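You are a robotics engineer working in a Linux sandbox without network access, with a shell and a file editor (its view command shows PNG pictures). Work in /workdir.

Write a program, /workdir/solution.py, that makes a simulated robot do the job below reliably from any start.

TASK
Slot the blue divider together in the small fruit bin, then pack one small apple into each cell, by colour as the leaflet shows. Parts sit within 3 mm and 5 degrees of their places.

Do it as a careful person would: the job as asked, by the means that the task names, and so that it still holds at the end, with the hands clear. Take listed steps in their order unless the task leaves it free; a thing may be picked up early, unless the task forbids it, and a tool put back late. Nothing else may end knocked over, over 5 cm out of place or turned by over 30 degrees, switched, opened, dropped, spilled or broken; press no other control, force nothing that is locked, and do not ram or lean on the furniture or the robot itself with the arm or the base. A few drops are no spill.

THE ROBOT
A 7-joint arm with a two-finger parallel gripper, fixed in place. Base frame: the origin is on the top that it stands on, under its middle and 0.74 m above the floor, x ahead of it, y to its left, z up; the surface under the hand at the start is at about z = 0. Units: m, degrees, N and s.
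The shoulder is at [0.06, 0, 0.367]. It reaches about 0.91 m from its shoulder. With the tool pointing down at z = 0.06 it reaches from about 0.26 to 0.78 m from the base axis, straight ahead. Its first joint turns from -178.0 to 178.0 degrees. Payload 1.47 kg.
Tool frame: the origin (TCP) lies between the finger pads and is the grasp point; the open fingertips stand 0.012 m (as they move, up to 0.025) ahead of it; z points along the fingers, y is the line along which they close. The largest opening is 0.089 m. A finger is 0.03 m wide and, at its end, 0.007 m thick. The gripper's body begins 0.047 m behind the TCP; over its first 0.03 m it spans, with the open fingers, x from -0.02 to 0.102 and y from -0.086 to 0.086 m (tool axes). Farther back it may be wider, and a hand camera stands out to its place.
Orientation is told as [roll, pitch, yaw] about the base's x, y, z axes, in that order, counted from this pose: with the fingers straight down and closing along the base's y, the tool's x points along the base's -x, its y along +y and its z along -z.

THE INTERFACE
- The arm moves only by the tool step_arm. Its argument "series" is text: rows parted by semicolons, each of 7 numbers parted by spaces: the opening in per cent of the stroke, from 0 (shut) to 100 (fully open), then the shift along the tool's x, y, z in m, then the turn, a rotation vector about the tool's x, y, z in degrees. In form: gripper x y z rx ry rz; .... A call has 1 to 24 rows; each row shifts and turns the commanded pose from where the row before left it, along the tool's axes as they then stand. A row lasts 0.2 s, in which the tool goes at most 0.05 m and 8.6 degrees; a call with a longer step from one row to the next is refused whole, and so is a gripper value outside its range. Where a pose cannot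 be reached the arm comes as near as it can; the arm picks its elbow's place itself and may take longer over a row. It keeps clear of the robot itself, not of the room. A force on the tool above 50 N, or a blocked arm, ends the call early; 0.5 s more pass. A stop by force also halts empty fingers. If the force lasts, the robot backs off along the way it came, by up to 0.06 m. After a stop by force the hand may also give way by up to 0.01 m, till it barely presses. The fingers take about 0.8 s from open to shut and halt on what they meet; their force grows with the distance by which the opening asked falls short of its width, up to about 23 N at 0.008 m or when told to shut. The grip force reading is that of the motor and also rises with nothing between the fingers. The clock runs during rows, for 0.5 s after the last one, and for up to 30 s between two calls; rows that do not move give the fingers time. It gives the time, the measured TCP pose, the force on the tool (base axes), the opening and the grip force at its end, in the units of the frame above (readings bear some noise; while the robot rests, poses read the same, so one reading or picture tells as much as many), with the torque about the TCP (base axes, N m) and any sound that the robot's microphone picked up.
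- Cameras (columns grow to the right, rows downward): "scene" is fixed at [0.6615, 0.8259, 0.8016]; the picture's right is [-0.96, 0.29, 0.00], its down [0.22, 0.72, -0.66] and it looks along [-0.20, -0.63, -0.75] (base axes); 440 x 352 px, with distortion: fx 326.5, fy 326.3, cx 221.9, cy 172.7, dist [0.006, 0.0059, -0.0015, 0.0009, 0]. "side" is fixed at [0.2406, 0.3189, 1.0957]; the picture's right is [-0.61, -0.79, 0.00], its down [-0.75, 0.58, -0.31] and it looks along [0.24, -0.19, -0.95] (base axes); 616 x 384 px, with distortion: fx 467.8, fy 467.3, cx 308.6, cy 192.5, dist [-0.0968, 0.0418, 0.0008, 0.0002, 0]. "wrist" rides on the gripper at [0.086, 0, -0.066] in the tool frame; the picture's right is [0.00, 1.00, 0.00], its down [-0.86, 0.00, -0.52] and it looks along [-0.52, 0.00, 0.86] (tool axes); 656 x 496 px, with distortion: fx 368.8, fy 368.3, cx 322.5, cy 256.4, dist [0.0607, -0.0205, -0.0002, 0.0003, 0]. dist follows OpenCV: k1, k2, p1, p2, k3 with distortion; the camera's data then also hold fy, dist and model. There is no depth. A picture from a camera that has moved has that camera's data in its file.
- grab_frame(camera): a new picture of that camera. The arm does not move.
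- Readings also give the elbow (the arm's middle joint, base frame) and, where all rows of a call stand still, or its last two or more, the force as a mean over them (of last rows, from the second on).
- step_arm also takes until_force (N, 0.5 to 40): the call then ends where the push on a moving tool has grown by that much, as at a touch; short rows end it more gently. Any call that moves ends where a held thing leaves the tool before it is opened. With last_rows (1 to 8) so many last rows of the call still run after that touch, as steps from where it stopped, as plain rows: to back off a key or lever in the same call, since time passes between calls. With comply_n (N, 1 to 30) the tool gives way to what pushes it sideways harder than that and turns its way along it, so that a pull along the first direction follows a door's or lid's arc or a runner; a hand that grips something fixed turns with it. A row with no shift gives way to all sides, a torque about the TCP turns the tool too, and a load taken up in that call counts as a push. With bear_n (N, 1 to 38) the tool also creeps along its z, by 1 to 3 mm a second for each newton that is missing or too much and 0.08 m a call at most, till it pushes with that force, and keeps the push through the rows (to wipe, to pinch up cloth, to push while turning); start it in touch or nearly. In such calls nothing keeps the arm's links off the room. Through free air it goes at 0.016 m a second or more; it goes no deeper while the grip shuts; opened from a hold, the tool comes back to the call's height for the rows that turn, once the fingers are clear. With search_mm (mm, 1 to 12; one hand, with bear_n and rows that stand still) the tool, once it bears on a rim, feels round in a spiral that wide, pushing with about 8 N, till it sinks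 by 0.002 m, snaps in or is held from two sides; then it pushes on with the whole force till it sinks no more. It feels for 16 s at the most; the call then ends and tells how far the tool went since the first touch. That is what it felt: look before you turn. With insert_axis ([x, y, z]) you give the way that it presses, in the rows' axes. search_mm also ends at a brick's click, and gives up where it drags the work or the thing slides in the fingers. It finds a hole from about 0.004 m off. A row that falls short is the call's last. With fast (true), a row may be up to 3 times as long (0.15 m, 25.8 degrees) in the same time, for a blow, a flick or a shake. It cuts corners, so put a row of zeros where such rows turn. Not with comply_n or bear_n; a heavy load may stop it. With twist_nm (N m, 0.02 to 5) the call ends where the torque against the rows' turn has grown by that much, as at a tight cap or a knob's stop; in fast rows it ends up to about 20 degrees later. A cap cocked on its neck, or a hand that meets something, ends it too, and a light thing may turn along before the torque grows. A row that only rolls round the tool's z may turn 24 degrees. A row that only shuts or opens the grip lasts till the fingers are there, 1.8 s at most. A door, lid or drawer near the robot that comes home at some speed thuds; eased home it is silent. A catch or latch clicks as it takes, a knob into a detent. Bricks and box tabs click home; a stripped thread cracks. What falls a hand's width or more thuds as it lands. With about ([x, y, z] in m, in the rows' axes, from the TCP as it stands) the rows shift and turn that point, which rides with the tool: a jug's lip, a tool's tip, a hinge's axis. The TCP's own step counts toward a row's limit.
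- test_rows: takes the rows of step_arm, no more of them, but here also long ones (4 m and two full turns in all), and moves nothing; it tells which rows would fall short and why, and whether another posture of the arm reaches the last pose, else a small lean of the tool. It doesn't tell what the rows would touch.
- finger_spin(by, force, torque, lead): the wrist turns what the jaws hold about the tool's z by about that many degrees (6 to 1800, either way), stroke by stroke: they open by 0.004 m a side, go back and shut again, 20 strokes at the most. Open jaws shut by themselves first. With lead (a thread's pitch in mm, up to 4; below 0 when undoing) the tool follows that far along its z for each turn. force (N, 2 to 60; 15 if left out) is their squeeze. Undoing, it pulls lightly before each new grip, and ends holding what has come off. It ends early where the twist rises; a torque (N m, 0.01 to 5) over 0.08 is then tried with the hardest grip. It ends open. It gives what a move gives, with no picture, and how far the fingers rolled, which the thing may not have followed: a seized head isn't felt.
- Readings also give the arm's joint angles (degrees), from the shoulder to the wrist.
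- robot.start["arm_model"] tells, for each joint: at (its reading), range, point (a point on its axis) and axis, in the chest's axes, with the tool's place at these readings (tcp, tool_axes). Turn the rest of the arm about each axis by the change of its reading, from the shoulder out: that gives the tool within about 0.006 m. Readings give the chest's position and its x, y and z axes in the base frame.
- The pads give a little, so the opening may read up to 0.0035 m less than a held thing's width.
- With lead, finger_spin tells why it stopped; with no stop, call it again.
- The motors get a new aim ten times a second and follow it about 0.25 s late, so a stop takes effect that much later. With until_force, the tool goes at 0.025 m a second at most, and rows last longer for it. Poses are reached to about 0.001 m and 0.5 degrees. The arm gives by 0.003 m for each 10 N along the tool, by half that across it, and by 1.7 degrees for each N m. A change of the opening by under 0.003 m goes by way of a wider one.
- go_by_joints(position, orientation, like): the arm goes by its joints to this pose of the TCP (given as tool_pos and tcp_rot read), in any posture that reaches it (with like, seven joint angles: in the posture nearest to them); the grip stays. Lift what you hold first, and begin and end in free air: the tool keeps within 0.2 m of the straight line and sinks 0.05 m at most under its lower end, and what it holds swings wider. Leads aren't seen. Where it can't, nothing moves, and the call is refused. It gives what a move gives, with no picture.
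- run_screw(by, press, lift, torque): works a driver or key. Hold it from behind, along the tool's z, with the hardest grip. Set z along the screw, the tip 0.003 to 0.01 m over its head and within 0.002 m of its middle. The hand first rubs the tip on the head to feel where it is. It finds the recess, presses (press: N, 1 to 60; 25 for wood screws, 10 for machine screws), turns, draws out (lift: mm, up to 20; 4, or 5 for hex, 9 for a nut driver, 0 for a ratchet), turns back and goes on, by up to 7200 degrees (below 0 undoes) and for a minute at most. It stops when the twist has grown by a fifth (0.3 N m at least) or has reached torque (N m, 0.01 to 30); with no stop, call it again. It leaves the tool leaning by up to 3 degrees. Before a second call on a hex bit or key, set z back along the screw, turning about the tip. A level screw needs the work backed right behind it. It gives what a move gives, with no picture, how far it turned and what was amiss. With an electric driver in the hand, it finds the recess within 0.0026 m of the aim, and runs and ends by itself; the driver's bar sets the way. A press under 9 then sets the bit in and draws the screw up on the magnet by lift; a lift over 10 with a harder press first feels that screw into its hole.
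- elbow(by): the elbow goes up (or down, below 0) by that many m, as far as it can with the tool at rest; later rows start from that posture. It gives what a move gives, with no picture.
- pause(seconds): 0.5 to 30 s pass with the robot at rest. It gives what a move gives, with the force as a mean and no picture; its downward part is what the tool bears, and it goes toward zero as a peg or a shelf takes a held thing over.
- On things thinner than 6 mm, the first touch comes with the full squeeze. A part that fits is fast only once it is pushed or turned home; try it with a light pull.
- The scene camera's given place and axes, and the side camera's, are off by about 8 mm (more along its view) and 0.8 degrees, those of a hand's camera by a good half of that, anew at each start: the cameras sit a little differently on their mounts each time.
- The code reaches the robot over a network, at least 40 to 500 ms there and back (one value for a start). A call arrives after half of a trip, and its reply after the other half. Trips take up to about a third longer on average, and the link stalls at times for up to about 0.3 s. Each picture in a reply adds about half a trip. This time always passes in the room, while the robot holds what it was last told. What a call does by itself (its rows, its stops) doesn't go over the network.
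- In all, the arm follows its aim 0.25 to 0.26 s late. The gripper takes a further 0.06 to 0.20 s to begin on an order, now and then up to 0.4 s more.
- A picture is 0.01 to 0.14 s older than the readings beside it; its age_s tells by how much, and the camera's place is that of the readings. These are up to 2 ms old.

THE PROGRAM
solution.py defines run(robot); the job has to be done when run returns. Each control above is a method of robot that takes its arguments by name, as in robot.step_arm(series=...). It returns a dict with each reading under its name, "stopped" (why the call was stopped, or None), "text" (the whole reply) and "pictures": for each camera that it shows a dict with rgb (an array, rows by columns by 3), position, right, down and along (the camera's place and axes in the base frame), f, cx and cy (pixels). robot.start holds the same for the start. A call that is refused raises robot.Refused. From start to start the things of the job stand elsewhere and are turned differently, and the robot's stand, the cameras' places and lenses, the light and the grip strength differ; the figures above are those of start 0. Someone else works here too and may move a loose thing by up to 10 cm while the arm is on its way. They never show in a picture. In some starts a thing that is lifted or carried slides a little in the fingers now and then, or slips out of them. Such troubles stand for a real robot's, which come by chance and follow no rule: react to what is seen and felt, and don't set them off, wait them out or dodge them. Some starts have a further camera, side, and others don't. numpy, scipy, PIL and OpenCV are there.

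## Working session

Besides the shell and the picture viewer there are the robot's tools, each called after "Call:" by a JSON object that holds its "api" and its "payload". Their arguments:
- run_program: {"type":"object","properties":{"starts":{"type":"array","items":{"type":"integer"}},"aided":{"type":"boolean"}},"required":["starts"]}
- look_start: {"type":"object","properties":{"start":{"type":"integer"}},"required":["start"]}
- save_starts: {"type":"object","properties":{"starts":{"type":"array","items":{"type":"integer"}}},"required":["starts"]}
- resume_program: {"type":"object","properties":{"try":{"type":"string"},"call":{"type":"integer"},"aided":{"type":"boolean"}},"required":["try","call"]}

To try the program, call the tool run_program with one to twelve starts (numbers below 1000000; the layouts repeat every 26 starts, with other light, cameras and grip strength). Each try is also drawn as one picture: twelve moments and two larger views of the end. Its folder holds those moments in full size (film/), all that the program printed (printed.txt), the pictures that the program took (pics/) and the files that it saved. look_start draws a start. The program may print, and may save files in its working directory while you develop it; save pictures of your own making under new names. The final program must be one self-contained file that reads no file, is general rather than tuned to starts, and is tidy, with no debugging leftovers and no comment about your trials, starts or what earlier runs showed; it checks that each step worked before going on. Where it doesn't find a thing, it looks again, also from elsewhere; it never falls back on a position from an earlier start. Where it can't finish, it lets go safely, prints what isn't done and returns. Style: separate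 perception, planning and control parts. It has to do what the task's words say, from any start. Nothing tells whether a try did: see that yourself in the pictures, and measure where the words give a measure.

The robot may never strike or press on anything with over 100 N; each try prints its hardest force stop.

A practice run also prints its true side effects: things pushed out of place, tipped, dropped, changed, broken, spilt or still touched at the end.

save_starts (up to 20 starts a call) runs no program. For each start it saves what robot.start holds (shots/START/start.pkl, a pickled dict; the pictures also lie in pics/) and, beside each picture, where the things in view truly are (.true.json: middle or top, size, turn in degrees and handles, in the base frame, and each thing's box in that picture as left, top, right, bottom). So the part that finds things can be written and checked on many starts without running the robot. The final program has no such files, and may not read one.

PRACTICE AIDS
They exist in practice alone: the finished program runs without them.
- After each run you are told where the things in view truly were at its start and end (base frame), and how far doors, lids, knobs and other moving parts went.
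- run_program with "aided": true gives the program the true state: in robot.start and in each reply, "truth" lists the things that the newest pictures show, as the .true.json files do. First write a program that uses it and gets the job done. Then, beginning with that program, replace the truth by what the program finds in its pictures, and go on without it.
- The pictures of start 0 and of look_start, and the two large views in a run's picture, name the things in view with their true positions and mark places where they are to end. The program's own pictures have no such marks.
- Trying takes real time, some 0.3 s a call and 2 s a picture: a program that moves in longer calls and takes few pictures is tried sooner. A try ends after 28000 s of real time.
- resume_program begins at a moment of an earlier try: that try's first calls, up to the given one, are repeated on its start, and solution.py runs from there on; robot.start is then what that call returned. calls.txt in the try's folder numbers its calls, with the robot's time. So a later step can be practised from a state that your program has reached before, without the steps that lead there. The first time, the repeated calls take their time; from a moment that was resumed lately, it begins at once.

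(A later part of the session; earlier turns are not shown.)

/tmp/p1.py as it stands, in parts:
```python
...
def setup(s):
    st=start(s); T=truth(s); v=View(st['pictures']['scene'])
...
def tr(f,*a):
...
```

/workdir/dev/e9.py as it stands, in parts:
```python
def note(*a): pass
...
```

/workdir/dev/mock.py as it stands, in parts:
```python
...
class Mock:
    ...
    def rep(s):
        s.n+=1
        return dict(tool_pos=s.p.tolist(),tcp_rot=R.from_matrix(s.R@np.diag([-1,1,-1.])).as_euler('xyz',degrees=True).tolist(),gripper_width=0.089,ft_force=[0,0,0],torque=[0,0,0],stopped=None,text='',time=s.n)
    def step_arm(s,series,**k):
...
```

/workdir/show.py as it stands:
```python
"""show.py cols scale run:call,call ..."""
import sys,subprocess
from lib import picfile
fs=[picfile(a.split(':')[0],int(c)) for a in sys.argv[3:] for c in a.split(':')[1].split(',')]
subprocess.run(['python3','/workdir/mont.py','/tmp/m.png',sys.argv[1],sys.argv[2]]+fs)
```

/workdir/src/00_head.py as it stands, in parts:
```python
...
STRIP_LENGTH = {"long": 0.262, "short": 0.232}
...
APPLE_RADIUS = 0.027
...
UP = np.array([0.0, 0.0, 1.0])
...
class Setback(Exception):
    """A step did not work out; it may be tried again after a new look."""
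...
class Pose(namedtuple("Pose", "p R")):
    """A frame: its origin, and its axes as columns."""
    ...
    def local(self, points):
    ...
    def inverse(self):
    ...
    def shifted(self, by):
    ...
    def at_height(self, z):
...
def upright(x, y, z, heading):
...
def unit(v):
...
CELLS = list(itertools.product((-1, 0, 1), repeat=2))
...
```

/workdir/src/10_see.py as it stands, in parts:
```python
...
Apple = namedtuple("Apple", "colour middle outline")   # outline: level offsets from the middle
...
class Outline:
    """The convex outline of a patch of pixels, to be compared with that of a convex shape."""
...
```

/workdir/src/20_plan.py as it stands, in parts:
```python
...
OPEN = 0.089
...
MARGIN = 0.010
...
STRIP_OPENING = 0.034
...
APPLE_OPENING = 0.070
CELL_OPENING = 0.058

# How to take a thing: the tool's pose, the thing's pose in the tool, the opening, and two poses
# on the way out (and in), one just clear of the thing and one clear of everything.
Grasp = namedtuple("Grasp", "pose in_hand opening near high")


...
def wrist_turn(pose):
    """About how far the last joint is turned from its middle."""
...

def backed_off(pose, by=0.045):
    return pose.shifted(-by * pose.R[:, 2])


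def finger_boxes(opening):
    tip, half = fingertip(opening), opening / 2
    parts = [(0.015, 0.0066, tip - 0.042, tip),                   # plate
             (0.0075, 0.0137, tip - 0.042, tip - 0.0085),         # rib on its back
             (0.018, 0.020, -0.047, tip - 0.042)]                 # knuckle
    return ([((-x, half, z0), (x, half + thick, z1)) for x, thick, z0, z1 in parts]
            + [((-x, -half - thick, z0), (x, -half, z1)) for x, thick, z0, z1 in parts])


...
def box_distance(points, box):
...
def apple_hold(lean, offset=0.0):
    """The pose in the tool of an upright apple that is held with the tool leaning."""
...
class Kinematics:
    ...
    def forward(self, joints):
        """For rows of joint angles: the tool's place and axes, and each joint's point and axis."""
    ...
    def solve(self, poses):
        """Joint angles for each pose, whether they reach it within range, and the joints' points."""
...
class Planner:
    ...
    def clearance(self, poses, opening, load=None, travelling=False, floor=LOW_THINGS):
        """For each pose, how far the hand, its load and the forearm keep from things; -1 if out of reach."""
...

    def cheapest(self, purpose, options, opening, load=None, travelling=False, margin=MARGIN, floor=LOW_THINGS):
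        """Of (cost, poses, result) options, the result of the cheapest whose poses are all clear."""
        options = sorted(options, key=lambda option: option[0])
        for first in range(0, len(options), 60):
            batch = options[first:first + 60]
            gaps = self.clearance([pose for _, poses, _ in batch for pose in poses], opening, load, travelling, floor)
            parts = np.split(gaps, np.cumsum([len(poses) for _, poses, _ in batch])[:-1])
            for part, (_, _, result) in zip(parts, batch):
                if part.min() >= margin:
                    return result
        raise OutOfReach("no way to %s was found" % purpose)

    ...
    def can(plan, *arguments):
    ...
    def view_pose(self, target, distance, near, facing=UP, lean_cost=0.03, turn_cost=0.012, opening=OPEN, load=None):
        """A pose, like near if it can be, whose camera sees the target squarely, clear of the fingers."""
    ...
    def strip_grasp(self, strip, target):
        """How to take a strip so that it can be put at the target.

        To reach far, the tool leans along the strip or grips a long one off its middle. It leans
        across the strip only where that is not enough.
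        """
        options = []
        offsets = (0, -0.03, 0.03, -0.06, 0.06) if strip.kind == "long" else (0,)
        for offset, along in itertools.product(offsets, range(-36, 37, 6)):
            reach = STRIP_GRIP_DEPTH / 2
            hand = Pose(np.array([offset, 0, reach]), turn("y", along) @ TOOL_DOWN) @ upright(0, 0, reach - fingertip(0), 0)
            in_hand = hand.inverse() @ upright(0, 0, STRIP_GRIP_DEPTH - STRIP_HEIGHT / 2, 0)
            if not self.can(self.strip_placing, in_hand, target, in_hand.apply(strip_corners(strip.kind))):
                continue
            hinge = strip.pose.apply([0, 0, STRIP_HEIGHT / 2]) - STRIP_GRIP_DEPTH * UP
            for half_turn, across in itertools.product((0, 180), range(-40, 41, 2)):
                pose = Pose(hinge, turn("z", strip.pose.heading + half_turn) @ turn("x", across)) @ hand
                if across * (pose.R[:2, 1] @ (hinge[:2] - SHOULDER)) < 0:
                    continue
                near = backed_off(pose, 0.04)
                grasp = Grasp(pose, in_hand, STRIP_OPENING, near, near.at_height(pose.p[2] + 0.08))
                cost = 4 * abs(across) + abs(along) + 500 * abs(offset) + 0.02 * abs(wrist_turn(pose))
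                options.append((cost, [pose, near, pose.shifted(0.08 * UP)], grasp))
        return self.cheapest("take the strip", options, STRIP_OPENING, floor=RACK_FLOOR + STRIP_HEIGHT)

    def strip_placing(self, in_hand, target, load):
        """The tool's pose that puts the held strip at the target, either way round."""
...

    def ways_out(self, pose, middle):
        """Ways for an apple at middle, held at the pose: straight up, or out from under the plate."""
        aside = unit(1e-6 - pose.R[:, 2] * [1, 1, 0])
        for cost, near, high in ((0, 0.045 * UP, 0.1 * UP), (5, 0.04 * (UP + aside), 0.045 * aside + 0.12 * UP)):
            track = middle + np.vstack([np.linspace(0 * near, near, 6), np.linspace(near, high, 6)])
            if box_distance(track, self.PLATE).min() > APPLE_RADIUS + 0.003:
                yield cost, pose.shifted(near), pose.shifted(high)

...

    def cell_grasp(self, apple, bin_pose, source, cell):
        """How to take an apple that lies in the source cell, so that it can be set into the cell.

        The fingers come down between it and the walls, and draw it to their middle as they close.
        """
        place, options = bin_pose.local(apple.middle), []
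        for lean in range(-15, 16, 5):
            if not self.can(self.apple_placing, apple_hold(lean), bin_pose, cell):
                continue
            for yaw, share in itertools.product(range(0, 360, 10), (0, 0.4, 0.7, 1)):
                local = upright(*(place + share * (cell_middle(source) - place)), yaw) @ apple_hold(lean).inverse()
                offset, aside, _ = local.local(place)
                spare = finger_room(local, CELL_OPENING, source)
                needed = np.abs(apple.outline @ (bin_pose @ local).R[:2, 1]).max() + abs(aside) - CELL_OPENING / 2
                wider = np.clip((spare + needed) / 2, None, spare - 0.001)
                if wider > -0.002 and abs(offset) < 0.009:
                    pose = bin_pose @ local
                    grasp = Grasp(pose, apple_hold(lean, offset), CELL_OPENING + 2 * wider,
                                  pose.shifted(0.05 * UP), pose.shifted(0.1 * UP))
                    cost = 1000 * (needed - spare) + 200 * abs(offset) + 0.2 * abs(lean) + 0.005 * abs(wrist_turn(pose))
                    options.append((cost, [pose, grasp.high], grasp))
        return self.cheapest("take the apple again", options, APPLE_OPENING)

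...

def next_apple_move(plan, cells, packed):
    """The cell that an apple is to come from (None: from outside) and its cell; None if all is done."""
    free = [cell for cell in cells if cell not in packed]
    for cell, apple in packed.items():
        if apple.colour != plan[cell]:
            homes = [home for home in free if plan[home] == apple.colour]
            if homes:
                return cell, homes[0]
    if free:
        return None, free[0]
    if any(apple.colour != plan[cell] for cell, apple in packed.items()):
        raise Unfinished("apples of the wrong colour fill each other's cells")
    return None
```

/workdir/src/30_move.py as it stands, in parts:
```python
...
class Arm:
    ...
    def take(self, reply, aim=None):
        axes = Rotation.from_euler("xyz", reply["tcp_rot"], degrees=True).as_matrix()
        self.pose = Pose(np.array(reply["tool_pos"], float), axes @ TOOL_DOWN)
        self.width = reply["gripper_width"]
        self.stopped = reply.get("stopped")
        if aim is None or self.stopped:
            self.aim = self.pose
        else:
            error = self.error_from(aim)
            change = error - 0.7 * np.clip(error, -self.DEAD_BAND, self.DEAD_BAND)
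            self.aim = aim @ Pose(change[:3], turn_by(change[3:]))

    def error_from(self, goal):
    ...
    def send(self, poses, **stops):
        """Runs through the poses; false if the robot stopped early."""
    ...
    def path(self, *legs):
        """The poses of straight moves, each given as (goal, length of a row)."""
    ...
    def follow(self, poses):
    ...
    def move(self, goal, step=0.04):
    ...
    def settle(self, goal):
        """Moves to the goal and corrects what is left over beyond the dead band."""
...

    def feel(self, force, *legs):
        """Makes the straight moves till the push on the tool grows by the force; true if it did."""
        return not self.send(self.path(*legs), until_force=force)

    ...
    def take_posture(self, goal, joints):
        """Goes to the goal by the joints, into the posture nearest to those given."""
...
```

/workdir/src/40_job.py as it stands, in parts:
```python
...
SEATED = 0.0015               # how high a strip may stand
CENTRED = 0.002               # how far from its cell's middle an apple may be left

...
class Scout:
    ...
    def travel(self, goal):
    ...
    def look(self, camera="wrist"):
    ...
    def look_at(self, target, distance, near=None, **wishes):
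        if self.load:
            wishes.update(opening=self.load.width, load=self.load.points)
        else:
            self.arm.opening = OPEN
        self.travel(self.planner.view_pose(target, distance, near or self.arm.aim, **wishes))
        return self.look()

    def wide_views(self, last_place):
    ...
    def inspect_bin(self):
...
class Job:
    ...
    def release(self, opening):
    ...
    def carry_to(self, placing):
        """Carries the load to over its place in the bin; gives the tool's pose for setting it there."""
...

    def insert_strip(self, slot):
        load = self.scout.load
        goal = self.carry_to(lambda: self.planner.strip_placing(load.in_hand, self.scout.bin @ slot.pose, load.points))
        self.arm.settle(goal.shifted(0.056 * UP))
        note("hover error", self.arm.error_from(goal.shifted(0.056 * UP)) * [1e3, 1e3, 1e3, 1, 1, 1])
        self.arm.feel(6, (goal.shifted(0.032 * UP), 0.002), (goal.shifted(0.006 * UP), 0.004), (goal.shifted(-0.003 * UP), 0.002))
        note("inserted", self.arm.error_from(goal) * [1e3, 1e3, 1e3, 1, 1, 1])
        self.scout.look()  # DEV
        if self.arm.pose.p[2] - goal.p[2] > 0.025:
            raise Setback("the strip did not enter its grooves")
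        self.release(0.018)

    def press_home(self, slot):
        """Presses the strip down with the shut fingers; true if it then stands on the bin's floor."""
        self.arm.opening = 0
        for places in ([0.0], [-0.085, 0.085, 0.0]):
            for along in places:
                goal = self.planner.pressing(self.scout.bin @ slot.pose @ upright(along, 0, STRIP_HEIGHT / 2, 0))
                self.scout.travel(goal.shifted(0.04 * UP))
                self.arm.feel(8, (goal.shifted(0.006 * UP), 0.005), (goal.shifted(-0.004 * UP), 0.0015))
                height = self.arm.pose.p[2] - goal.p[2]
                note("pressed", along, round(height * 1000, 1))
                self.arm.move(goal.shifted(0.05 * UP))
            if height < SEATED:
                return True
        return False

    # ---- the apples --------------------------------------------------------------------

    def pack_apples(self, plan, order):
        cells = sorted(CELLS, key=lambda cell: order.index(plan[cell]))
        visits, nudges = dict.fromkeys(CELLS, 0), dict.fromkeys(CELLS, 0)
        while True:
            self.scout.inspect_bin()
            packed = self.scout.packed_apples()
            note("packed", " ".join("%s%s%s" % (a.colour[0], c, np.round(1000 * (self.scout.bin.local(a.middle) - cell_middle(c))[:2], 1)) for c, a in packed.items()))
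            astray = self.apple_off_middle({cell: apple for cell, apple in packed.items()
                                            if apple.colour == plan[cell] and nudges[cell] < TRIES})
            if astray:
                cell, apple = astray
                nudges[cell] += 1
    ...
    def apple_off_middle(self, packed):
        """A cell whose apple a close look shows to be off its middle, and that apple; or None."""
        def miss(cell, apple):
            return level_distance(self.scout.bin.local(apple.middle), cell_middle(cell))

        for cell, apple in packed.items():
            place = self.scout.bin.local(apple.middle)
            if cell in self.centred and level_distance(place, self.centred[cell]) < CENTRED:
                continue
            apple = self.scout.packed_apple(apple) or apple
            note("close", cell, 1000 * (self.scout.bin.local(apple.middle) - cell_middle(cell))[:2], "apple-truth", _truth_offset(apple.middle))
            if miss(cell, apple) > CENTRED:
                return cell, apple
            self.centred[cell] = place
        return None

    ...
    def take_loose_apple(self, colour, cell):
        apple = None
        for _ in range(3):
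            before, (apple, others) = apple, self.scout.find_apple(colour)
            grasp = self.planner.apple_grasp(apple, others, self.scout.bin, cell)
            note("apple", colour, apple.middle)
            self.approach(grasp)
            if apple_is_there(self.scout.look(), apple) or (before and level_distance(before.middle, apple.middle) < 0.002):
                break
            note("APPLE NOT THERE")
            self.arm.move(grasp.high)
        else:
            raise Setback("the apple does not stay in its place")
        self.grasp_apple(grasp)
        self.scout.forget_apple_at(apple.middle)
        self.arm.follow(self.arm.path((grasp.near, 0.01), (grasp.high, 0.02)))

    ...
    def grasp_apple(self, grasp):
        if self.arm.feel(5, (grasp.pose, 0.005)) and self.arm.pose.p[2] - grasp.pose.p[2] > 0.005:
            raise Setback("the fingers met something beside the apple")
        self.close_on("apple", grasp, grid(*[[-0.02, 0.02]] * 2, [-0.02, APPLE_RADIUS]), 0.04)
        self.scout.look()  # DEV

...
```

Call:
{"api": "resume_program", "payload": {"try": "016_start31", "call": 37, "aided": true}}

```text
start 31: the program ran to its end; ended at 120 s after 39 calls; force stops 0; side effects: long strip is still touched; picture: runs/019_start31/film.png
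truly, at the start (base frame, m): small fruit bin middle [0.444, -0.044, 0.028], turned -60.0 degrees; long divider strip middle [0.235, 0.299, 0.03], turned 44.0 degrees; short divider strip middle [0.273, 0.26, 0.03], turned 44.0 degrees; long divider strip middle [0.31, 0.221, 0.03], turned 44.0 degrees; short divider strip middle [0.348, 0.182, 0.03], turned 44.0 degrees; small apple middle [0.592, -0.244, 0.03], turned 118.0 degrees; small apple middle [0.63, -0.315, 0.029], turned -175.0 degrees; small apple middle [0.668, -0.384, 0.029], turned -108.0 degrees; small apple middle [0.662, -0.206, 0.029], turned -41.0 degrees; small apple middle [0.7, -0.277, 0.03], turned 26.0 degrees; small apple middle [0.737, -0.348, 0.029], turned 93.0 degrees; small apple middle [0.734, -0.169, 0.03], turned 160.0 degrees; small apple middle [0.772, -0.239, 0.029], turned -133.0 degrees; small apple middle [0.808, -0.31, 0.03], turned -66.0 degrees
truly, at the end (base frame, m): small fruit bin middle [0.444, -0.045, 0.028], turned -60.0 degrees; long divider strip middle [0.236, 0.298, 0.03], turned 44.0 degrees; short divider strip middle [0.273, 0.259, 0.03], turned 44.0 degrees; long divider strip middle [0.41, -0.065, 0.083], turned -60.0 degrees; short divider strip middle [0.348, 0.182, 0.03], turned 44.0 degrees; small apple middle [0.592, -0.244, 0.03], turned 118.0 degrees; small apple middle [0.63, -0.315, 0.029], turned -175.0 degrees; small apple middle [0.668, -0.384, 0.029], turned -108.0 degrees; small apple middle [0.662, -0.206, 0.029], turned -41.0 degrees; small apple middle [0.7, -0.277, 0.03], turned 26.0 degrees; small apple middle [0.737, -0.348, 0.029], turned 93.0 degrees; small apple middle [0.734, -0.169, 0.03], turned 160.0 degrees; small apple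 middle [0.772, -0.239, 0.029], turned -133.0 degrees; small apple middle [0.808, -0.31, 0.03], turned -66.0 degrees; strip rack middle [0.292, 0.24, 0.012], turned -46.0 degrees; packing leaflet middle [0.694, 0.145, 0.133], turned -44.0 degrees
 T [ 0.004  0.013 -0.13 ] None [0]
go -2.0 50.0 t 78.6 pos [-2.8  0.5 50.7] F [-0.161 -0.322  0.201] T [ 0.021 -0.057 -0.05 ] None [0]
go -2.0 59.0 t 80.1 pos [-2.1  0.6 55.8] F [-0.149  0.259 -0.5  ] T [ 0.003 -0.125 -0.05 ] stopped in row 5: the force on [0]
end t 80.1 pos [-2.1  0.6 55.8] F [-0.149  0.259 -0.5  ] T [ 0.003 -0.125 -0.05 ] None [0]
go -2.0 0.0 t 84.2 pos [-2.   0.1 -0.3] F [-0.112 -0.41  -0.399] T [ 0.01  -0.017  0.01 ] None [0]
go -5.0 0.0 t 85.8 pos [-4.9 -0.1 -0.2] F [ 0.148 -1.065  0.902] T [ 0.019 -0.012  0.01 ] None [0]
go -5.0 8.0 t 88.0 pos [-3.7  0.8  6.7] F [ 2.297  0.623 -2.197] T [ 0.02  -0.115 -0.01 ] None [0]
go -5.0 13.0 t 89.8 pos [-3.4  0.9 11.9] F [ 4.551  0.298 -3.401] T [ 0.057 -0.279  0.051] None [2]
go -3.5 13.0 t 91.2 pos [-3.6  0.  13.6] F [ 4.697  0.054 -2.308] T [-0.035 -0.24  -0.05 ] None [3]
go -2.0 13.0 t 92.6 pos [-3.2 -0.8 13.8] F [ 1.445  1.298 -0.798] T [-0.086 -0.211  0.08 ] None [3]
go -0.5 13.0 t 94.2 pos [-2.4 -0.8 14. ] F [-1.215  0.106 -0.106] T [ 0.005 -0.009  0.01 ] None [3]
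go -0.5 50.0 t 97.3 pos [-2.1 -0.3 50.5] F [-2.875  0.186 -0.52 ] T [-0.004  0.067  0.03 ] None [2]
go -0.5 59.0 t 99.1 pos [-1.1 -0.4 56.5] F [ 0.306 -0.52  -0.596] T [-0.004  0.067 -0.01 ] stopped in row 6: the force on [0]
end t 99.1 pos [-1.1 -0.4 56.5] F [ 0.306 -0.52  -0.596] T [-0.004  0.067 -0.01 ] None [0]
go -0.5 0.0 t 103.4 pos [-0.6 -0.2 -0.8] F [0.118 0.187 0.901] T [ 0.009  0.005 -0.02 ] None [0]
go 4.0 0.0 t 105.2 pos [ 3.8  0.1 -0.4] F [-0.068  0.31   0.8  ] T [-0.045 -0.003  0.01 ] None [0]
go 4.0 8.0 t 107.4 pos [ 4.7 -0.   7.1] F [-0.042 -0.278 -2.9  ] T [-0.008  0.353 -0.051] None [1]
go 4.0 13.0 t 109.2 pos [ 3.5 -0.3 12.4] F [-0.067  0.53  -1.901] T [ 0.02   0.346 -0.011] None [3]
go 2.5 13.0 t 110.6 pos [ 0.2 -0.2 13.7] F [-2.872  0.772 -0.886] T [-0.027  0.088  0.04 ] None [3]
go 1.0 13.0 t 112.0 pos [ 2.  -0.3 12.6] F [-2.64   0.559 -2.592] T [0.022 0.163 0.05 ] None [3]
go -0.5 13.0 t 113.6 pos [ 0.5  0.1 13.5] F [0.124 0.994 0.596] T [ 0.012  0.018 -0.04 ] None [3]
go -0.5 50.0 t 115.8 pos [-0.5  0.4 37. ] F [-0.603 -0.343  1.403] T [0.017 0.01  0.04 ] stopped in row 8: the force on [9]
go -0.5 59.0 t 116.9 pos [-0.4  0.3 37.2] F [-0.57  -0.211  0.004] T [ 0.013 -0.062  0.03 ] stopped in row 2: the force on [9]
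end t 116.9 pos [-0.4  0.3 37.2] F [-0.57  -0.211  0.004] T [ 0.013 -0.062  0.03 ] None [9]
go -0.5 0.0 t 120.2 pos [ 0.5  0.1 -0.7] F [-0.039 -0.134  0.6  ] T [-0.02   0.035  0.02 ] None [10]
```

```bash
cd /workdir && head -16 runs/019_start31/printed.txt; ls runs | tail -4
```

```text
go 0.0 0.0 t 55.8 pos [0. 0. 0.] F [-0.335 -0.421  0.8  ] T [-0.005  0.009 -0.   ] None [0]
go 0.0 0.0 t 57.2 pos [0. 0. 0.] F [ 0.458 -0.195  0.901] T [-0.009 -0.005  0.02 ] None [0]
go 0.0 5.0 t 59.0 pos [-0.4 -0.2  4.3] F [-0.223 -0.817  1.101] T [-0.004 -0.014  0.03 ] None [0]
go 0.0 8.0 t 60.5 pos [-0.7 -0.2  8.3] F [-0.133 -0.77   0.001] T [-0.014  0.004  0.01 ] None [0]
go 0.0 11.0 t 62.1 pos [-0.4 -1.  11.1] F [-2.203 -0.58   1.304] T [-0.016 -0.113  0.02 ] None [0]
go 0.0 13.0 t 63.7 pos [-0.2 -0.2 13.1] F [-2.268 -0.275 -0.3  ] T [-0.006  0.031 -0.01 ] None [0]
go 0.0 13.0 t 65.1 pos [-0.1 -0.2 13.1] F [-2.017 -0.707  0.001] T [-0.007 -0.027 -0.01 ] None [0]
go 0.0 13.0 t 66.5 pos [-0.1 -0.2 13.1] F [-2.555  0.021 -0.2  ] T [ 0.032 -0.016 -0.06 ] None [0]
go -1.0 13.0 t 67.9 pos [-0.1 -0.2 13.2] F [-0.36   0.023 -0.4  ] T [ 0.02  -0.035 -0.02 ] None [0]
go -2.0 13.0 t 69.3 pos [-1.4  0.2 12.9] F [-0.647  0.32   0.298] T [ 0.015 -0.026  0.01 ] None [0]
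go -3.0 13.0 t 70.7 pos [-2.1  0.1 12.6] F [ 3.053 -0.091 -0.184] T [ 0.013  0.077 -0.01 ] None [0]
go -2.0 13.0 t 72.1 pos [-2.1  0.1 12.7] F [ 2.172  0.439 -0.489] T [-0.006  0.031 -0.04 ] None [0]
go -2.0 20.0 t 74.1 pos [-2.1  0.1 20.5] F [ 0.522 -2.118  0.608] T [ 0.086 -0.009 -0.16 ] None [0]
go -2.0 30.0 t 76.2 pos [-2.3  0.2 30.3] F [ 2.431 -1.839 -0.693] T [ 0.004  0.013 -0.13 ] None [0]
go -2.0 50.0 t 78.6 pos [-2.8  0.5 50.7] F [-0.161 -0.322  0.201] T [ 0.021 -0.057 -0.05 ] None [0]
go -2.0 59.0 t 80.1 pos [-2.1  0.6 55.8] F [-0.149  0.259 -0.5  ] T [ 0.003 -0.125 -0.05 ] stopped in row 5: the force on [0]
016_start39
016_start4
017_start31
019_start31
```

```bash
cd /workdir && for s in 18 26 27 39 4; do echo == $s; grep -E "close " runs/016_start$s/log.txt | sed -E 's/^\[[0-9]+ [0-9]+s\] close//' | cut -c1-90 | tr '\n' ';' | sed 's/apple-truth/AT/g' | python3 -c "
import sys,re
print(re.sub(r'(-?\d+\.\d+)',lambda m:'%.1f'%float(m.group(1)),re.sub(r' +',' ',sys.stdin.read())))"; done
```

```text
== 18
 (-1, -1) [-1.6 2.2] AT [-0.6 -0.4 0.5]; (-1, -1) [-0.4 -0.4] AT [-1.3 1.2 0.5]; (-1, 1) [ 1.3 -0.4] AT [-0.8 -1.9 0.5]; (1, -1) [-0.6 -0.3] AT [-0.8 1.0 0.5]; (1, 1) [-0.8 -0.7] AT [-0.8 -1.1 0.5]; (-1, 0) [ 2.4 -1.9] AT [-1.3 0.9 -0.5]; (-1, 0) [ 0.6 -1.3] AT [-0.1 -0.0 -0.5]; (0, -1) [-0.3 -0.0] AT [-1.2 -0.0 -0.5]; (0, 1) [0.6 0.5] AT [ 0.3 1.5 -0.5]; (1, 0) [0.1 0.5] AT [ 0.7 0.2 -0.5]; (0, 0) [0.3 0.4] AT [ 0.2 -0.2 0.5];
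== 26
 (-1, -1) [ 0.4 -1.6] AT [-0.4 -0.3 0.7]; (-1, 1) [0.2 1.4] AT [-0.2 0.6 0.7]; (1, -1) [0.6 0.3] AT [0.6 0.5 0.7]; (1, 1) [-1.2 0.2] AT [-0.1 -0.3 0.7]; (-1, 0) [ 0.1 -0.2] AT [ 0.6 -0.1 -0.3]; (0, -1) [-0.0 -0.8] AT [ 1.0 1.6 -0.3]; (0, 1) [0.2 0.3] AT [ 1.1 -0.1 -0.3]; (1, 0) [ 0.4 -0.0] AT [ 0.1 0.1 -0.3]; (0, 0) [0.5 0.5] AT [ 0.5 -0.7 0.7];
== 27
 (-1, -1) [-0.1 -0.4] AT [-0.4 0.1 0.3]; (-1, 1) [ 0.9 -1.8] AT [0.6 1.7 0.3]; (-1, 1) [-0.4 -0.3 ] AT [0.2 1.5 0.3]; (1, -1) [0.8 0.5] AT [-0.7 -0.4 0.3]; (1, 1) [-0.7 -2.3] AT [1.5 0.2 0.3]; (1, 1) [ 0.6 -0.7] AT [-0.5 0.0 0.3]; (-1, 0) [ 0.1 -0.0] AT [-0.3 -1.2 -0.7]; (0, -1) [-0.3 -0.5] AT [-0.8 2.2 -0.7]; (0, 1) [4.4 3.3 ] AT [-1.5 -1.0 -0.7]; (0, 1) [0.1 0.3] AT [-0.2 0.8 -0.7]; (1, 0) [1.0 0.6] AT [-1.1 -0.0 -0.7]; (0, 0) [ 0.7 -1.1 ] AT [-0.3 0.4 0.3];
== 39
 (-1, -1) [0.1 0.2] AT [-0.1 0.8 0.1]; (-1, 1) [ 0.9 -0.3] AT [-1.2 1.0 0.1]; (1, -1) [-0.5 0.8] AT [-0.0 -0.8 0.1]; (1, 1) [ 3.0 -0.7] AT [-1.3 -0.0 0.1]; (1, 1) [ 0.4 -0.5] AT [-0.6 -0.4 0.1]; (-1, 0) [0.8 0.6] AT [-1.4 -0.5 -0.9]; (0, -1) [-0.3 -0.7] AT [ 0.1 0.5 -0.9]; (0, 1) [-0.2 1.3] AT [ 0.3 -0.1 -0.9]; (1, 0) [ 0.7 -1.1 ] AT [-1.0 0.6 -0.9]; (0, 0) [-0.3 0.9] AT [-0.9 -0.6 0.1];
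== 4
 (-1, -1) [0.7 4.0] AT [3.7 0.2 0.6]; (-1, -1) [-1.7 -1.5] AT [ 0.7 -0.6 0.6]; (-1, -1) [0.2 0.4] AT [ 0.2 -1.0 0.6]; (-1, 1) [ 0.1 -1.6] AT [-0.3 -1.7 0.6]; (1, -1) [ 0.4 -0.4] AT [0.3 1.4 0.6]; (1, 1) [-1.6 -0.5] AT [-0.7 -1.2 0.6]; (-1, 0) [-0.5 1.4] AT [-0.2 1.3 -0.4];
```

```bash
cd /workdir && python3 - <<'EOF'
import re
p='src/20_plan.py'; s=open(p).read()
a=s.index("    def ways_out(self"); b=s.index("    def cell_grasp(")
s=s[:a]+'''    def way_out(self, pose, middle):
        """The steepest way for an apple at middle, held at the pose, that passes the plate; or None."""
        aside = unit(1e-6 - pose.R[:, 2] * [1, 1, 0])
        for slope in np.linspace(0, 1, 6):
            near = 0.045 * (UP + slope * aside)
            high = near + (0.055 + 0.02 * slope) * UP
            track = middle + np.vstack([np.linspace(0 * near, near, 6), np.linspace(near, high, 6)])
            if box_distance(track, self.PLATE).min() > APPLE_RADIUS + 0.003:
                return near, high
        return None

    def apple_grasp(self, apple, others, bin_pose, cell):
        """How to take an apple so that it can be set into the cell.

        The fingers close across the apple's narrow side and between its neighbours if they can.
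        """
        neighbours = np.array([other.middle for other in others] + [[9, 9, 9]])
        holds = [(lean, 0) for lean in range(-35, 36, 5)] + [(lean, -0.008) for lean in (-10, -15, -20)]
        options = []
        for lean, offset in holds:
            in_hand = apple_hold(lean, offset)
            if not self.can(self.apple_placing, in_hand, bin_pose, cell):
                continue
            for yaw in range(0, 360, 10):
                pose = upright(*apple.middle, yaw) @ in_hand.inverse()
                way = self.way_out(pose, apple.middle)
                if way is None:
                    continue
                near, high = way
                passed = pose.local(neighbours - np.linspace(0 * near, near, 6)[:, None])
                gap = min(box_distance(passed, box).min() for box in finger_boxes(APPLE_OPENING)) - APPLE_RADIUS
                cost = (0.25 * abs(lean) + 400 * abs(offset) + 100 * np.linalg.norm(near[:2]) + 1000 * max(0, 0.008 - gap)
                        + 300 * np.ptp(apple.outline @ pose.R[:2, 1]) + 0.012 * abs(wrist_turn(pose)))
                grasp = Grasp(pose, in_hand, APPLE_OPENING, pose.shifted(near), pose.shifted(high))
                options.append((cost, [pose, grasp.near, grasp.high], grasp))
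        return self.cheapest("take the apple", options, APPLE_OPENING)

'''+s[b:]
open(p,'w').write(s)
EOF
cat > /tmp/p2.py <<'EOF'
import sys; sys.path.insert(0,'/workdir'); sys.path.insert(0,'/tmp')
from p1 import *
for s in eval(sys.argv[1]):
    P,bp,T=setup(s); out='%2d'%s; t0=time.time()
    A=[Apple('red',np.array(t['centre']),0.027*Outline.DIRECTIONS) for t in T if t['name']=='small apple']
    for a,cell in zip(A,CELLS):
        O=[o for o in A if o is not a]
        g=tr(P.apple_grasp,a,O,bp,cell)
        if g is None: out+=' NONE'; continue
        near=g.near.p-g.pose.p
        N=np.array([o.middle for o in O])-np.linspace(0*near,near,12)[:,None]
        gap=min(box_distance(g.pose.local(N),box).min() for box in finger_boxes(APPLE_OPENING))-APPLE_RADIUS
        ag=np.linalg.norm(N-a.middle,axis=-1).min()-2*APPLE_RADIUS
        out+=' (%.0f s%.1f g%.0f a%.0f)'%(np.degrees(np.arccos(-g[0].R[2,2].clip(-1,1))),np.hypot(*near[:2])/.045,gap*1e3,ag*1e3)
    print(out,'%.1f'%(time.time()-t0),flush=True)
EOF
python3 /tmp/p2.py "[4,6,8,10,13,23,5]"
```

```text
 4 (15 s1.0 g-0 a11) (5 s0.0 g10 a25) (0 s0.0 g10 a24) (5 s0.0 g10 a26) (0 s0.0 g13 a25) (0 s0.0 g15 a24) (0 s0.0 g10 a26) (0 s0.0 g8 a25) (5 s0.0 g11 a25) 5.0
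 6 (10 s0.0 g10 a26) (0 s0.0 g9 a25) (0 s0.0 g33 a25) (5 s0.0 g10 a26) (0 s0.0 g9 a25) (0 s0.0 g51 a59) (0 s0.0 g15 a26) (0 s0.0 g15 a25) (0 s0.0 g26 a25) 4.5
 8 (10 s0.0 g9 a26) (5 s0.0 g11 a24) (0 s0.0 g16 a25) (0 s0.0 g9 a26) (0 s0.0 g9 a24) (0 s0.0 g13 a25) (0 s0.0 g9 a25) (0 s0.0 g11 a25) (0 s0.0 g8 a25) 4.5
10 (10 s0.0 g9 a26) (15 s0.0 g10 a25) (5 s0.0 g11 a24) (0 s0.0 g9 a26) (0 s0.0 g10 a25) (0 s0.0 g11 a24) (0 s0.0 g110 a118) (0 s0.0 g8 a25) (5 s0.0 g8 a25) 4.5
13 (15 s0.0 g11 a26) (10 s0.0 g8 a24) (0 s0.0 g13 a24) (0 s0.0 g11 a26) (0 s0.0 g11 a24) (0 s0.0 g11 a24) (0 s0.0 g82 a102) (0 s0.0 g10 a25) (0 s0.0 g10 a25) 4.6
23 (10 s0.0 g10 a26) (0 s0.0 g8 a24) (0 s0.0 g33 a25) (5 s0.0 g14 a26) (0 s0.0 g12 a24) (0 s0.0 g151 a140) (5 s0.0 g11 a26) (0 s0.0 g13 a25) (0 s0.0 g19 a25) 4.4
 5 (0 s0.0 g15 a26) (0 s0.0 g10 a25) (5 s0.0 g9 a24) (0 s0.0 g15 a26) (0 s0.0 g15 a26) (15 s0.0 g8 a24) (0 s0.0 g13 a26) (10 s0.0 g16 a26) (25 s0.0 g9 a26) 4.7
```

```bash
cd /workdir && cat > /tmp/p3.py <<'EOF'
import sys; sys.path.insert(0,'/workdir'); sys.path.insert(0,'/tmp')
from p1 import *
P,bp,T=setup(4)
A=[Apple('red',np.array(t['centre']),0.027*Outline.DIRECTIONS) for t in T if t['name']=='small apple']
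print([a.middle[:2].tolist() for a in A])
a=A[0]; O=A[1:]
for lean,offset in [(l,0) for l in range(-35,36,5)]+[(l,-0.008) for l in (-10,-15,-20,-25)]+[(l,0.008) for l in (10,15,20,25)]:
    ih=apple_hold(lean,offset); ok=P.can(P.apple_placing,ih,bp,(-1,-1)); out=''
    for yaw in range(0,360,10):
        pose=upright(*a.middle,yaw)@ih.inverse(); w=P.way_out(pose,a.middle)
        if w is None: continue
        c=P.clearance([pose,pose.shifted(w[0]),pose.shifted(w[1])],APPLE_OPENING).min()
        if c<0.004: continue
        N=np.array([o.middle for o in O])-np.linspace(0*w[0],w[0],12)[:,None]
        gap=min(box_distance(pose.local(N),box).min() for box in finger_boxes(APPLE_OPENING))-APPLE_RADIUS
        out+=' y%d s%.1f c%.0f g%.0f|'%(yaw,np.hypot(*w[0][:2])/.045,c*1e3,gap*1e3)
    if out: print(lean,offset,ok,out)
EOF
python3 /tmp/p3.py; python3 show.py 2 0.8 016_start4:272,276
```

```text
[[0.137, -0.133], [0.106, -0.207], [0.075, -0.28], [0.211, -0.163], [0.179, -0.237], [0.147, -0.311], [0.284, -0.196], [0.254, -0.27], [0.222, -0.342]]
-20 0 True  y100 s1.0 c9 g4| y110 s1.0 c9 g3| y120 s1.0 c9 g3| y130 s1.0 c8 g5|
-10 -0.008 True  y100 s1.0 c6 g0|
-15 -0.008 True  y90 s1.0 c7 g1| y100 s1.0 c11 g-0| y110 s1.0 c11 g-3| y120 s1.0 c11 g-2| y130 s1.0 c10 g1|
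-20 -0.008 False  y90 s1.0 c7 g0| y100 s1.0 c7 g-1| y110 s1.0 c7 g-3| y120 s1.0 c7 g-3| y130 s1.0 c7 g0|
```

View /tmp/m.png

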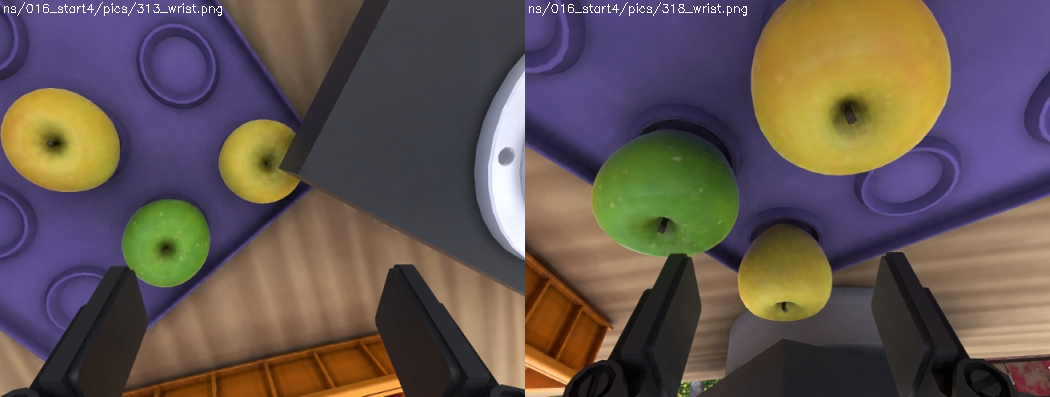

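```bash
cd /workdir && python3 - <<'EOF'
p='src/20_plan.py'; s=open(p).read()
s=s.replace('''# How to take a thing: the tool's pose, the thing's pose in the tool, the opening, and two poses
# on the way out (and in), one just clear of the thing and one clear of everything.
Grasp = namedtuple("Grasp", "pose in_hand opening near high")
''','''# How to take a thing: the tool's pose, the thing's pose in the tool, the opening, and three poses
# on the way out (and in): where it bends, one just clear of the thing and one clear of everything.
Grasp = namedtuple("Grasp", "pose in_hand opening bend near high")
''')
s=s.replace("grasp = Grasp(pose, in_hand, STRIP_OPENING, near, near.at_height","grasp = Grasp(pose, in_hand, STRIP_OPENING, near, near, near.at_height")
s=s.replace('''CELL_OPENING + 2 * wider,
                                  pose.shifted(0.05 * UP), pose.shifted(0.1 * UP))''','''CELL_OPENING + 2 * wider,
                                  *[pose.shifted(by * UP) for by in (0.02, 0.05, 0.1)])''')
a=s.index("    def way_out(self"); b=s.index("    def apple_grasp(")
s=s[:a]+'''    def way_out(self, pose, middle):
        """Shifts that lead an apple at middle, held at the pose, up and past the plate; or None."""
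        aside = unit(1e-6 - pose.R[:, 2] * [1, 1, 0])
        for by in np.arange(0, 0.041, 0.004):
            way = np.array([by * aside + z * UP for z in (by, 0.045, 0.1 + by / 2)])
            if box_distance(middle + polyline(way), self.PLATE).min() > APPLE_RADIUS + 0.003:
                return way
        return None

'''+s[b:]
s=s.replace('''                near, high = way
                passed = pose.local(neighbours - np.linspace(0 * near, near, 6)[:, None])
''','''                passed = pose.local(neighbours - polyline(way)[:, None])
''')
s=s.replace("100 * np.linalg.norm(near[:2])","100 * np.hypot(*way[0, :2])")
s=s.replace("grasp = Grasp(pose, in_hand, APPLE_OPENING, pose.shifted(near), pose.shifted(high))","grasp = Grasp(pose, in_hand, APPLE_OPENING, *[pose.shifted(by) for by in way])")
s=s.replace("options.append((cost, [pose, grasp.near, grasp.high], grasp))","options.append((cost, [pose, grasp.bend, grasp.high], grasp))")
s=s.replace('''def finger_boxes(opening):''','''def polyline(corners):
    """Points along straight lines from the origin through the corners."""
    return np.vstack([np.linspace(a, b, 5) for a, b in zip([np.zeros(3), *corners], corners)])


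def finger_boxes(opening):''')
s=s.replace('''def next_apple_move(''','''def strip_relief(push, torque, kind, over_ribs):
    """A small move, in a strip's own axes, that frees it of what it meets on its way down; or None.

    The push and the torque act on its middle. An end may meet the bin's rim, or lower down the
    ribs of its groove, whose bevels then push it the right way.
    """
    resting_end = -np.sign(torque[1]) * (abs(torque[1]) > 0.13)
    if abs(push[0]) > 2.0:
        return upright(0.001 * np.sign(push[0]), 0, 0, 0)
    if not resting_end:
        return None
    if over_ribs:
        return upright(-0.0015 * resting_end, 0, 0, 0)
    if abs(torque[2]) < 0.05:
        raise Setback("an end of the strip stands beside its groove")
    aside = 0.001 * np.sign(torque[2])
    return upright(0, resting_end * aside / 2, 0, np.degrees(aside / STRIP_LENGTH[kind]))


def next_apple_move(''')
s=s.replace('''    def cheapest(self, purpose''','''    def better_posture(self, pose, joints):
        """Joint angles with the elbow upright, if it has strayed and can safely swing back; else None."""
        upright_joints = self.kinematics.solve([pose])[0][0]
        if np.abs(upright_joints - joints).max() < 20:
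            return None
        places, axes, _, _ = self.kinematics.forward(np.linspace(joints, upright_joints, 9))
        gaps = self.clearance([Pose(*pair) for pair in zip(places, axes)], OPEN, travelling=True)
        return upright_joints if gaps.min() > MARGIN else None

    def cheapest(self, purpose''')
open(p,'w').write(s)

p='src/30_move.py'; s=open(p).read()
s=s.replace('''        self.width = reply["gripper_width"]
''','''        self.joints = np.array(reply["joint angles"], float)
        self.wrench = np.array([reply["ft_force"], reply["torque"]], float)
        self.width = reply["gripper_width"]
''')
s=s.replace('''                break

    def feel(''','''                return
        if (np.abs(self.error_from(goal)) > 5 * self.DEAD_BAND).any():
            raise Setback("the arm fell short of its goal")

    def probe(self, goal, force):
        """Moves gently to the goal and rests there, so that the wrench is a mean; true if it was stopped."""
        poses = self.path((goal, 0.002))
        return not self.send(poses + poses[-1:] * 4, until_force=force)

    def feel(''')
open(p,'w').write(s)

p='src/40_job.py'; s=open(p).read()
s=s.replace('''        self.travel(self.planner.view_pose(target, distance, near or self.arm.aim, **wishes))
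        return self.look()
''','''        goal = self.planner.view_pose(target, distance, near or self.arm.aim, **wishes)
        self.travel(goal)
        posture = None if self.load else self.planner.better_posture(goal, self.arm.joints)
        note("  joints", self.arm.joints - self.planner.kinematics.solve([goal])[0][0], posture is not None)
        if posture is not None:
            self.arm.take_posture(goal, posture)
        return self.look()
''')
a=s.index("    def insert_strip(self"); b=s.index("    def press_home(")
s=s[:a]+'''    def insert_strip(self, slot):
        load = self.scout.load
        for _ in range(3):
            goal = self.carry_to(lambda: self.planner.strip_placing(load.in_hand, self.scout.bin @ slot.pose, load.points))
            try:
                goal = self.thread_strip(goal, slot)
                break
            except Setback as setback:
                note("THREADING", setback)
                self.arm.move(goal.shifted(0.11 * UP), 0.005)
                self.scout.inspect_bin()
        else:
            raise Setback("the strip did not enter its grooves")
        self.arm.feel(6, (goal.shifted(0.006 * UP), 0.004), (goal.shifted(-0.003 * UP), 0.002))
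        note("inserted", self.arm.error_from(goal) * [1e3, 1e3, 1e3, 1, 1, 1])
        self.scout.look()  # DEV
        self.release(0.018)

    def thread_strip(self, goal, slot):
        """Feels the strip's ends past the rim and into their grooves; gives the goal as corrected."""
        home, height, step = self.scout.bin @ slot.pose, 0.064, 0.004
        self.arm.settle(goal.shifted(0.072 * UP))
        self.arm.probe(self.arm.aim, 8)
        free = self.arm.wrench
        for _ in range(24):
            if self.arm.probe(goal.shifted(height * UP), 8):
                raise Setback("the strip stands on something")
            push, torque = (self.arm.wrench - free) @ home.R
            torque = torque + np.cross(home.local(goal.p), push)
            relief = strip_relief(push, torque, slot.kind, height > 0.042)
            note("  thread", round(height * 1000), push.round(1), torque.round(2), (self.arm.error_from(goal) * [1e3, 1e3, 1e3, 1, 1, 1]).round(1), relief and "RELIEF %s %.2f" % (relief.p * 1000, relief.heading))
            if relief is None:
                height -= step
                if height < 0.03:
                    return goal
            else:
                self.arm.probe(goal.shifted((height + step) * UP), 8)
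                goal = home @ relief @ home.inverse() @ goal
                self.arm.probe(goal.shifted((height + step) * UP), 8)
        raise Setback("the strip's ends find no way in")

'''+s[b:]
s=s.replace("self.arm.follow(self.arm.path((grasp.near, 0.01), (grasp.high, 0.02)))","self.arm.follow(self.arm.path((grasp.bend, 0.006), (grasp.near, 0.01), (grasp.high, 0.02)))")
s=s.replace("if self.arm.feel(5, (grasp.pose, 0.005)) and","if self.arm.feel(5, (grasp.bend, 0.005), (grasp.pose, 0.005)) and")
s=s.replace("CENTRED = 0.002 ","CENTRED = 0.0015")
open(p,'w').write(s)
EOF
sed -i 's/near=g.near.p-g.pose.p/near=g.bend.p-g.pose.p; way=np.array([x.p-g.pose.p for x in g[3:]])/; s/np.linspace(0\*near,near,12)/polyline(way)/' /tmp/p2.py; python3 /tmp/p2.py "[4,10]"; sed -i 's/torque=\[0,0,0\],stopped/torque=[0,0,0],**{"joint angles":s.start["joint angles"]},stopped/' dev/mock.py; ./mk.sh
```

```text
 4 (15 s0.5 g0 a12) (5 s0.0 g10 a25) (0 s0.0 g10 a24) (5 s0.0 g10 a26) (0 s0.0 g13 a25) (0 s0.0 g15 a24) (0 s0.0 g10 a26) (0 s0.0 g8 a25) (5 s0.0 g11 a25) 4.8
10 (10 s0.0 g9 a26) (15 s0.0 g10 a25) (5 s0.0 g11 a24) (0 s0.0 g9 a26) (0 s0.0 g10 a25) (0 s0.0 g11 a24) (0 s0.0 g110 a118) (0 s0.0 g8 a25) (5 s0.0 g8 a25) 4.8
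```

```bash
cd /workdir && sed -i 's/P.clearance(\[pose,pose.shifted(w\[0\]),pose.shifted(w\[1\])\]/P.clearance([pose,pose.shifted(w[0]),pose.shifted(w[2])]/; s/np.linspace(0\*w\[0\],w\[0\],12)/polyline(w)/; s/range(0,360,10)/range(0,360,5)/' /tmp/p3.py; python3 /tmp/p3.py
```

```text
[[0.137, -0.133], [0.106, -0.207], [0.075, -0.28], [0.211, -0.163], [0.179, -0.237], [0.147, -0.311], [0.284, -0.196], [0.254, -0.27], [0.222, -0.342]]
-20 0 True  y95 s0.5 c6 g4| y100 s0.5 c9 g3| y105 s0.5 c9 g3| y110 s0.5 c9 g2| y115 s0.6 c9 g3| y120 s0.6 c9 g3| y125 s0.6 c8 g4| y130 s0.6 c8 g5| y135 s0.6 c7 g4|
-10 -0.008 True  y95 s0.5 c6 g1| y100 s0.5 c6 g0| y105 s0.5 c6 g-2|
-15 -0.008 True  y90 s0.5 c7 g1| y95 s0.5 c10 g0| y100 s0.5 c11 g0| y105 s0.5 c11 g-2| y110 s0.5 c11 g-3| y115 s0.6 c11 g-3| y120 s0.6 c11 g-2| y125 s0.6 c11 g-1| y130 s0.6 c10 g1| y135 s0.6 c9 g1|
-20 -0.008 False  y85 s0.5 c6 g1| y90 s0.5 c7 g0| y95 s0.5 c7 g-0| y100 s0.5 c7 g-0| y105 s0.5 c7 g-2| y110 s0.5 c7 g-3| y115 s0.6 c7 g-3| y120 s0.6 c7 g-3| y125 s0.6 c7 g-1| y130 s0.6 c7 g0| y135 s0.6 c7 g1|
```

```bash
cd /workdir && python3 - <<'EOF'
p='src/20_plan.py'; s=open(p).read()
s=s.replace('''# How to take a thing: the tool's pose, the thing's pose in the tool, the opening, and three poses
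# on the way out (and in): where it bends, one just clear of the thing and one clear of everything.
Grasp = namedtuple("Grasp", "pose in_hand opening bend near high")
''','''
class Grasp(namedtuple("Grasp", "pose in_hand opening aside", defaults=[np.zeros(3)])):
    """How to take a thing: the tool's pose, the thing's pose in the tool, the opening, and how far
    the thing has to go aside as it is lifted."""

    @property
    def near(self):
        """The pose on the way in that is just clear of the thing."""
        return self.pose.shifted(-0.045 * self.pose.R[:, 2])

    @property
    def high(self):
        return self.near.at_height(self.pose.p[2] + 0.09)

    @property
    def lift(self):
        """Shifts that lead the thing out of its place, the last one clear of everything."""
        by = np.linalg.norm(self.aside)
        return np.array([self.aside + z * UP for z in (by, 0.045, 0.095 + by / 2)])

    @property
    def poses(self):
        return [self.pose, self.near, self.high, *[self.pose.shifted(by) for by in self.lift[::2]]]
''')
s=s.replace('''def backed_off(pose, by=0.045):
    return pose.shifted(-by * pose.R[:, 2])


''','')
s=s.replace('''                near = backed_off(pose, 0.04)
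                grasp = Grasp(pose, in_hand, STRIP_OPENING, near, near, near.at_height(pose.p[2] + 0.08))
''','''                grasp = Grasp(pose, in_hand, STRIP_OPENING)
''')
s=s.replace("options.append((cost, [pose, near, pose.shifted(0.08 * UP)], grasp))","options.append((cost, grasp.poses, grasp))")
a=s.index("    def way_out(self"); b=s.index("    def apple_grasp(")
s=s[:a]+'''    def past_plate(self, grasp, middle):
        """The grasp with a lift that leads an apple at middle out from under the plate; or None."""
        for by in np.arange(0, 0.041, 0.004):
            grasp = grasp._replace(aside=by * unit(1e-6 - grasp.pose.R[:, 2] * [1, 1, 0]))
            if box_distance(middle + polyline(grasp.lift), self.PLATE).min() > APPLE_RADIUS + 0.003:
                return grasp
        return None

'''+s[b:]
a=s.index("                way = self.way_out(pose"); b=s.index('        return self.cheapest("take the apple", options')
s=s[:a]+'''                grasp = self.past_plate(Grasp(pose, in_hand, APPLE_OPENING), apple.middle)
                if grasp is None:
                    continue
                ways = (([grasp.near.p - pose.p], APPLE_OPENING), (grasp.lift[:2], 2 * APPLE_RADIUS))
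                gap = min(box_distance(pose.local(neighbours - polyline(way)[:, None]), box).min()
                          for way, opening in ways for box in finger_boxes(opening)) - APPLE_RADIUS
                cost = (0.25 * abs(lean) + 400 * abs(offset) + 100 * np.linalg.norm(grasp.aside) + 1000 * max(0, 0.008 - gap)
                        + 300 * np.ptp(apple.outline @ pose.R[:2, 1]) + 0.012 * abs(wrist_turn(pose)))
                note("   opt", lean, offset, yaw, round(gap * 1e3)) if 0 else None  # DEV
                options.append((cost, grasp.poses, grasp))
'''+s[b:]
s=s.replace('''                    grasp = Grasp(pose, apple_hold(lean, offset), CELL_OPENING + 2 * wider,
                                  *[pose.shifted(by * UP) for by in (0.02, 0.05, 0.1)])
''','''                    grasp = Grasp(pose, apple_hold(lean, offset), CELL_OPENING + 2 * wider)
''')
s=s.replace("options.append((cost, [pose, grasp.high], grasp))","options.append((cost, grasp.poses, grasp))")
s=s.replace('''                note("   opt", lean, offset, yaw, round(gap * 1e3)) if 0 else None  # DEV\n''','')
open(p,'w').write(s)
EOF
cat > /tmp/p2.py <<'EOF'
import sys; sys.path.insert(0,'/workdir'); sys.path.insert(0,'/tmp')
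from p1 import *
for s in eval(sys.argv[1]):
    P,bp,T=setup(s); out='%2d'%s; t0=time.time()
    A=[Apple('red',np.array(t['centre']),0.027*Outline.DIRECTIONS) for t in T if t['name']=='small apple']
    for a,cell in zip(A,CELLS):
        O=[o for o in A if o is not a]
        g=tr(P.apple_grasp,a,O,bp,cell)
        if g is None: out+=' NONE'; continue
        N=np.array([o.middle for o in O])
        gs=[min(box_distance(g.pose.local(N-polyline(w)[:,None]),box).min() for box in finger_boxes(o))-APPLE_RADIUS for w,o in (([g.near.p-g.pose.p],.07),(g.lift,.054))]
        out+=' (%.0f a%.0f g%.0f/%.0f)'%(np.degrees(np.arccos(-g[0].R[2,2].clip(-1,1))),np.linalg.norm(g.aside)*1e3,gs[0]*1e3,gs[1]*1e3)
    print(out,'%.1f'%(time.time()-t0),flush=True)
EOF
python3 /tmp/p2.py "[4,10,13,5]"
```

```text
 4 (15 a24 g7/1) (5 a0 g10/15) (0 a0 g10/15) (5 a0 g10/15) (0 a0 g13/18) (0 a0 g15/18) (0 a0 g10/15) (0 a0 g8/13) (5 a0 g11/16) 9.0
10 (10 a0 g9/15) (15 a0 g10/12) (5 a0 g11/16) (0 a0 g9/15) (0 a0 g10/15) (0 a0 g11/16) (0 a0 g110/111) (0 a0 g8/14) (5 a0 g8/14) 7.9
13 (15 a0 g11/13) (10 a0 g8/13) (0 a0 g13/17) (0 a0 g11/17) (0 a0 g11/17) (0 a0 g11/17) (0 a0 g82/87) (0 a0 g10/16) (0 a0 g10/16) 6.7
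 5 (0 a0 g15/19) (0 a0 g10/16) (5 a0 g9/15) (0 a0 g15/19) (0 a0 g15/19) (15 a0 g8/11) (0 a0 g13/18) (10 a0 g16/18) (25 a0 g9/9) 6.5
```

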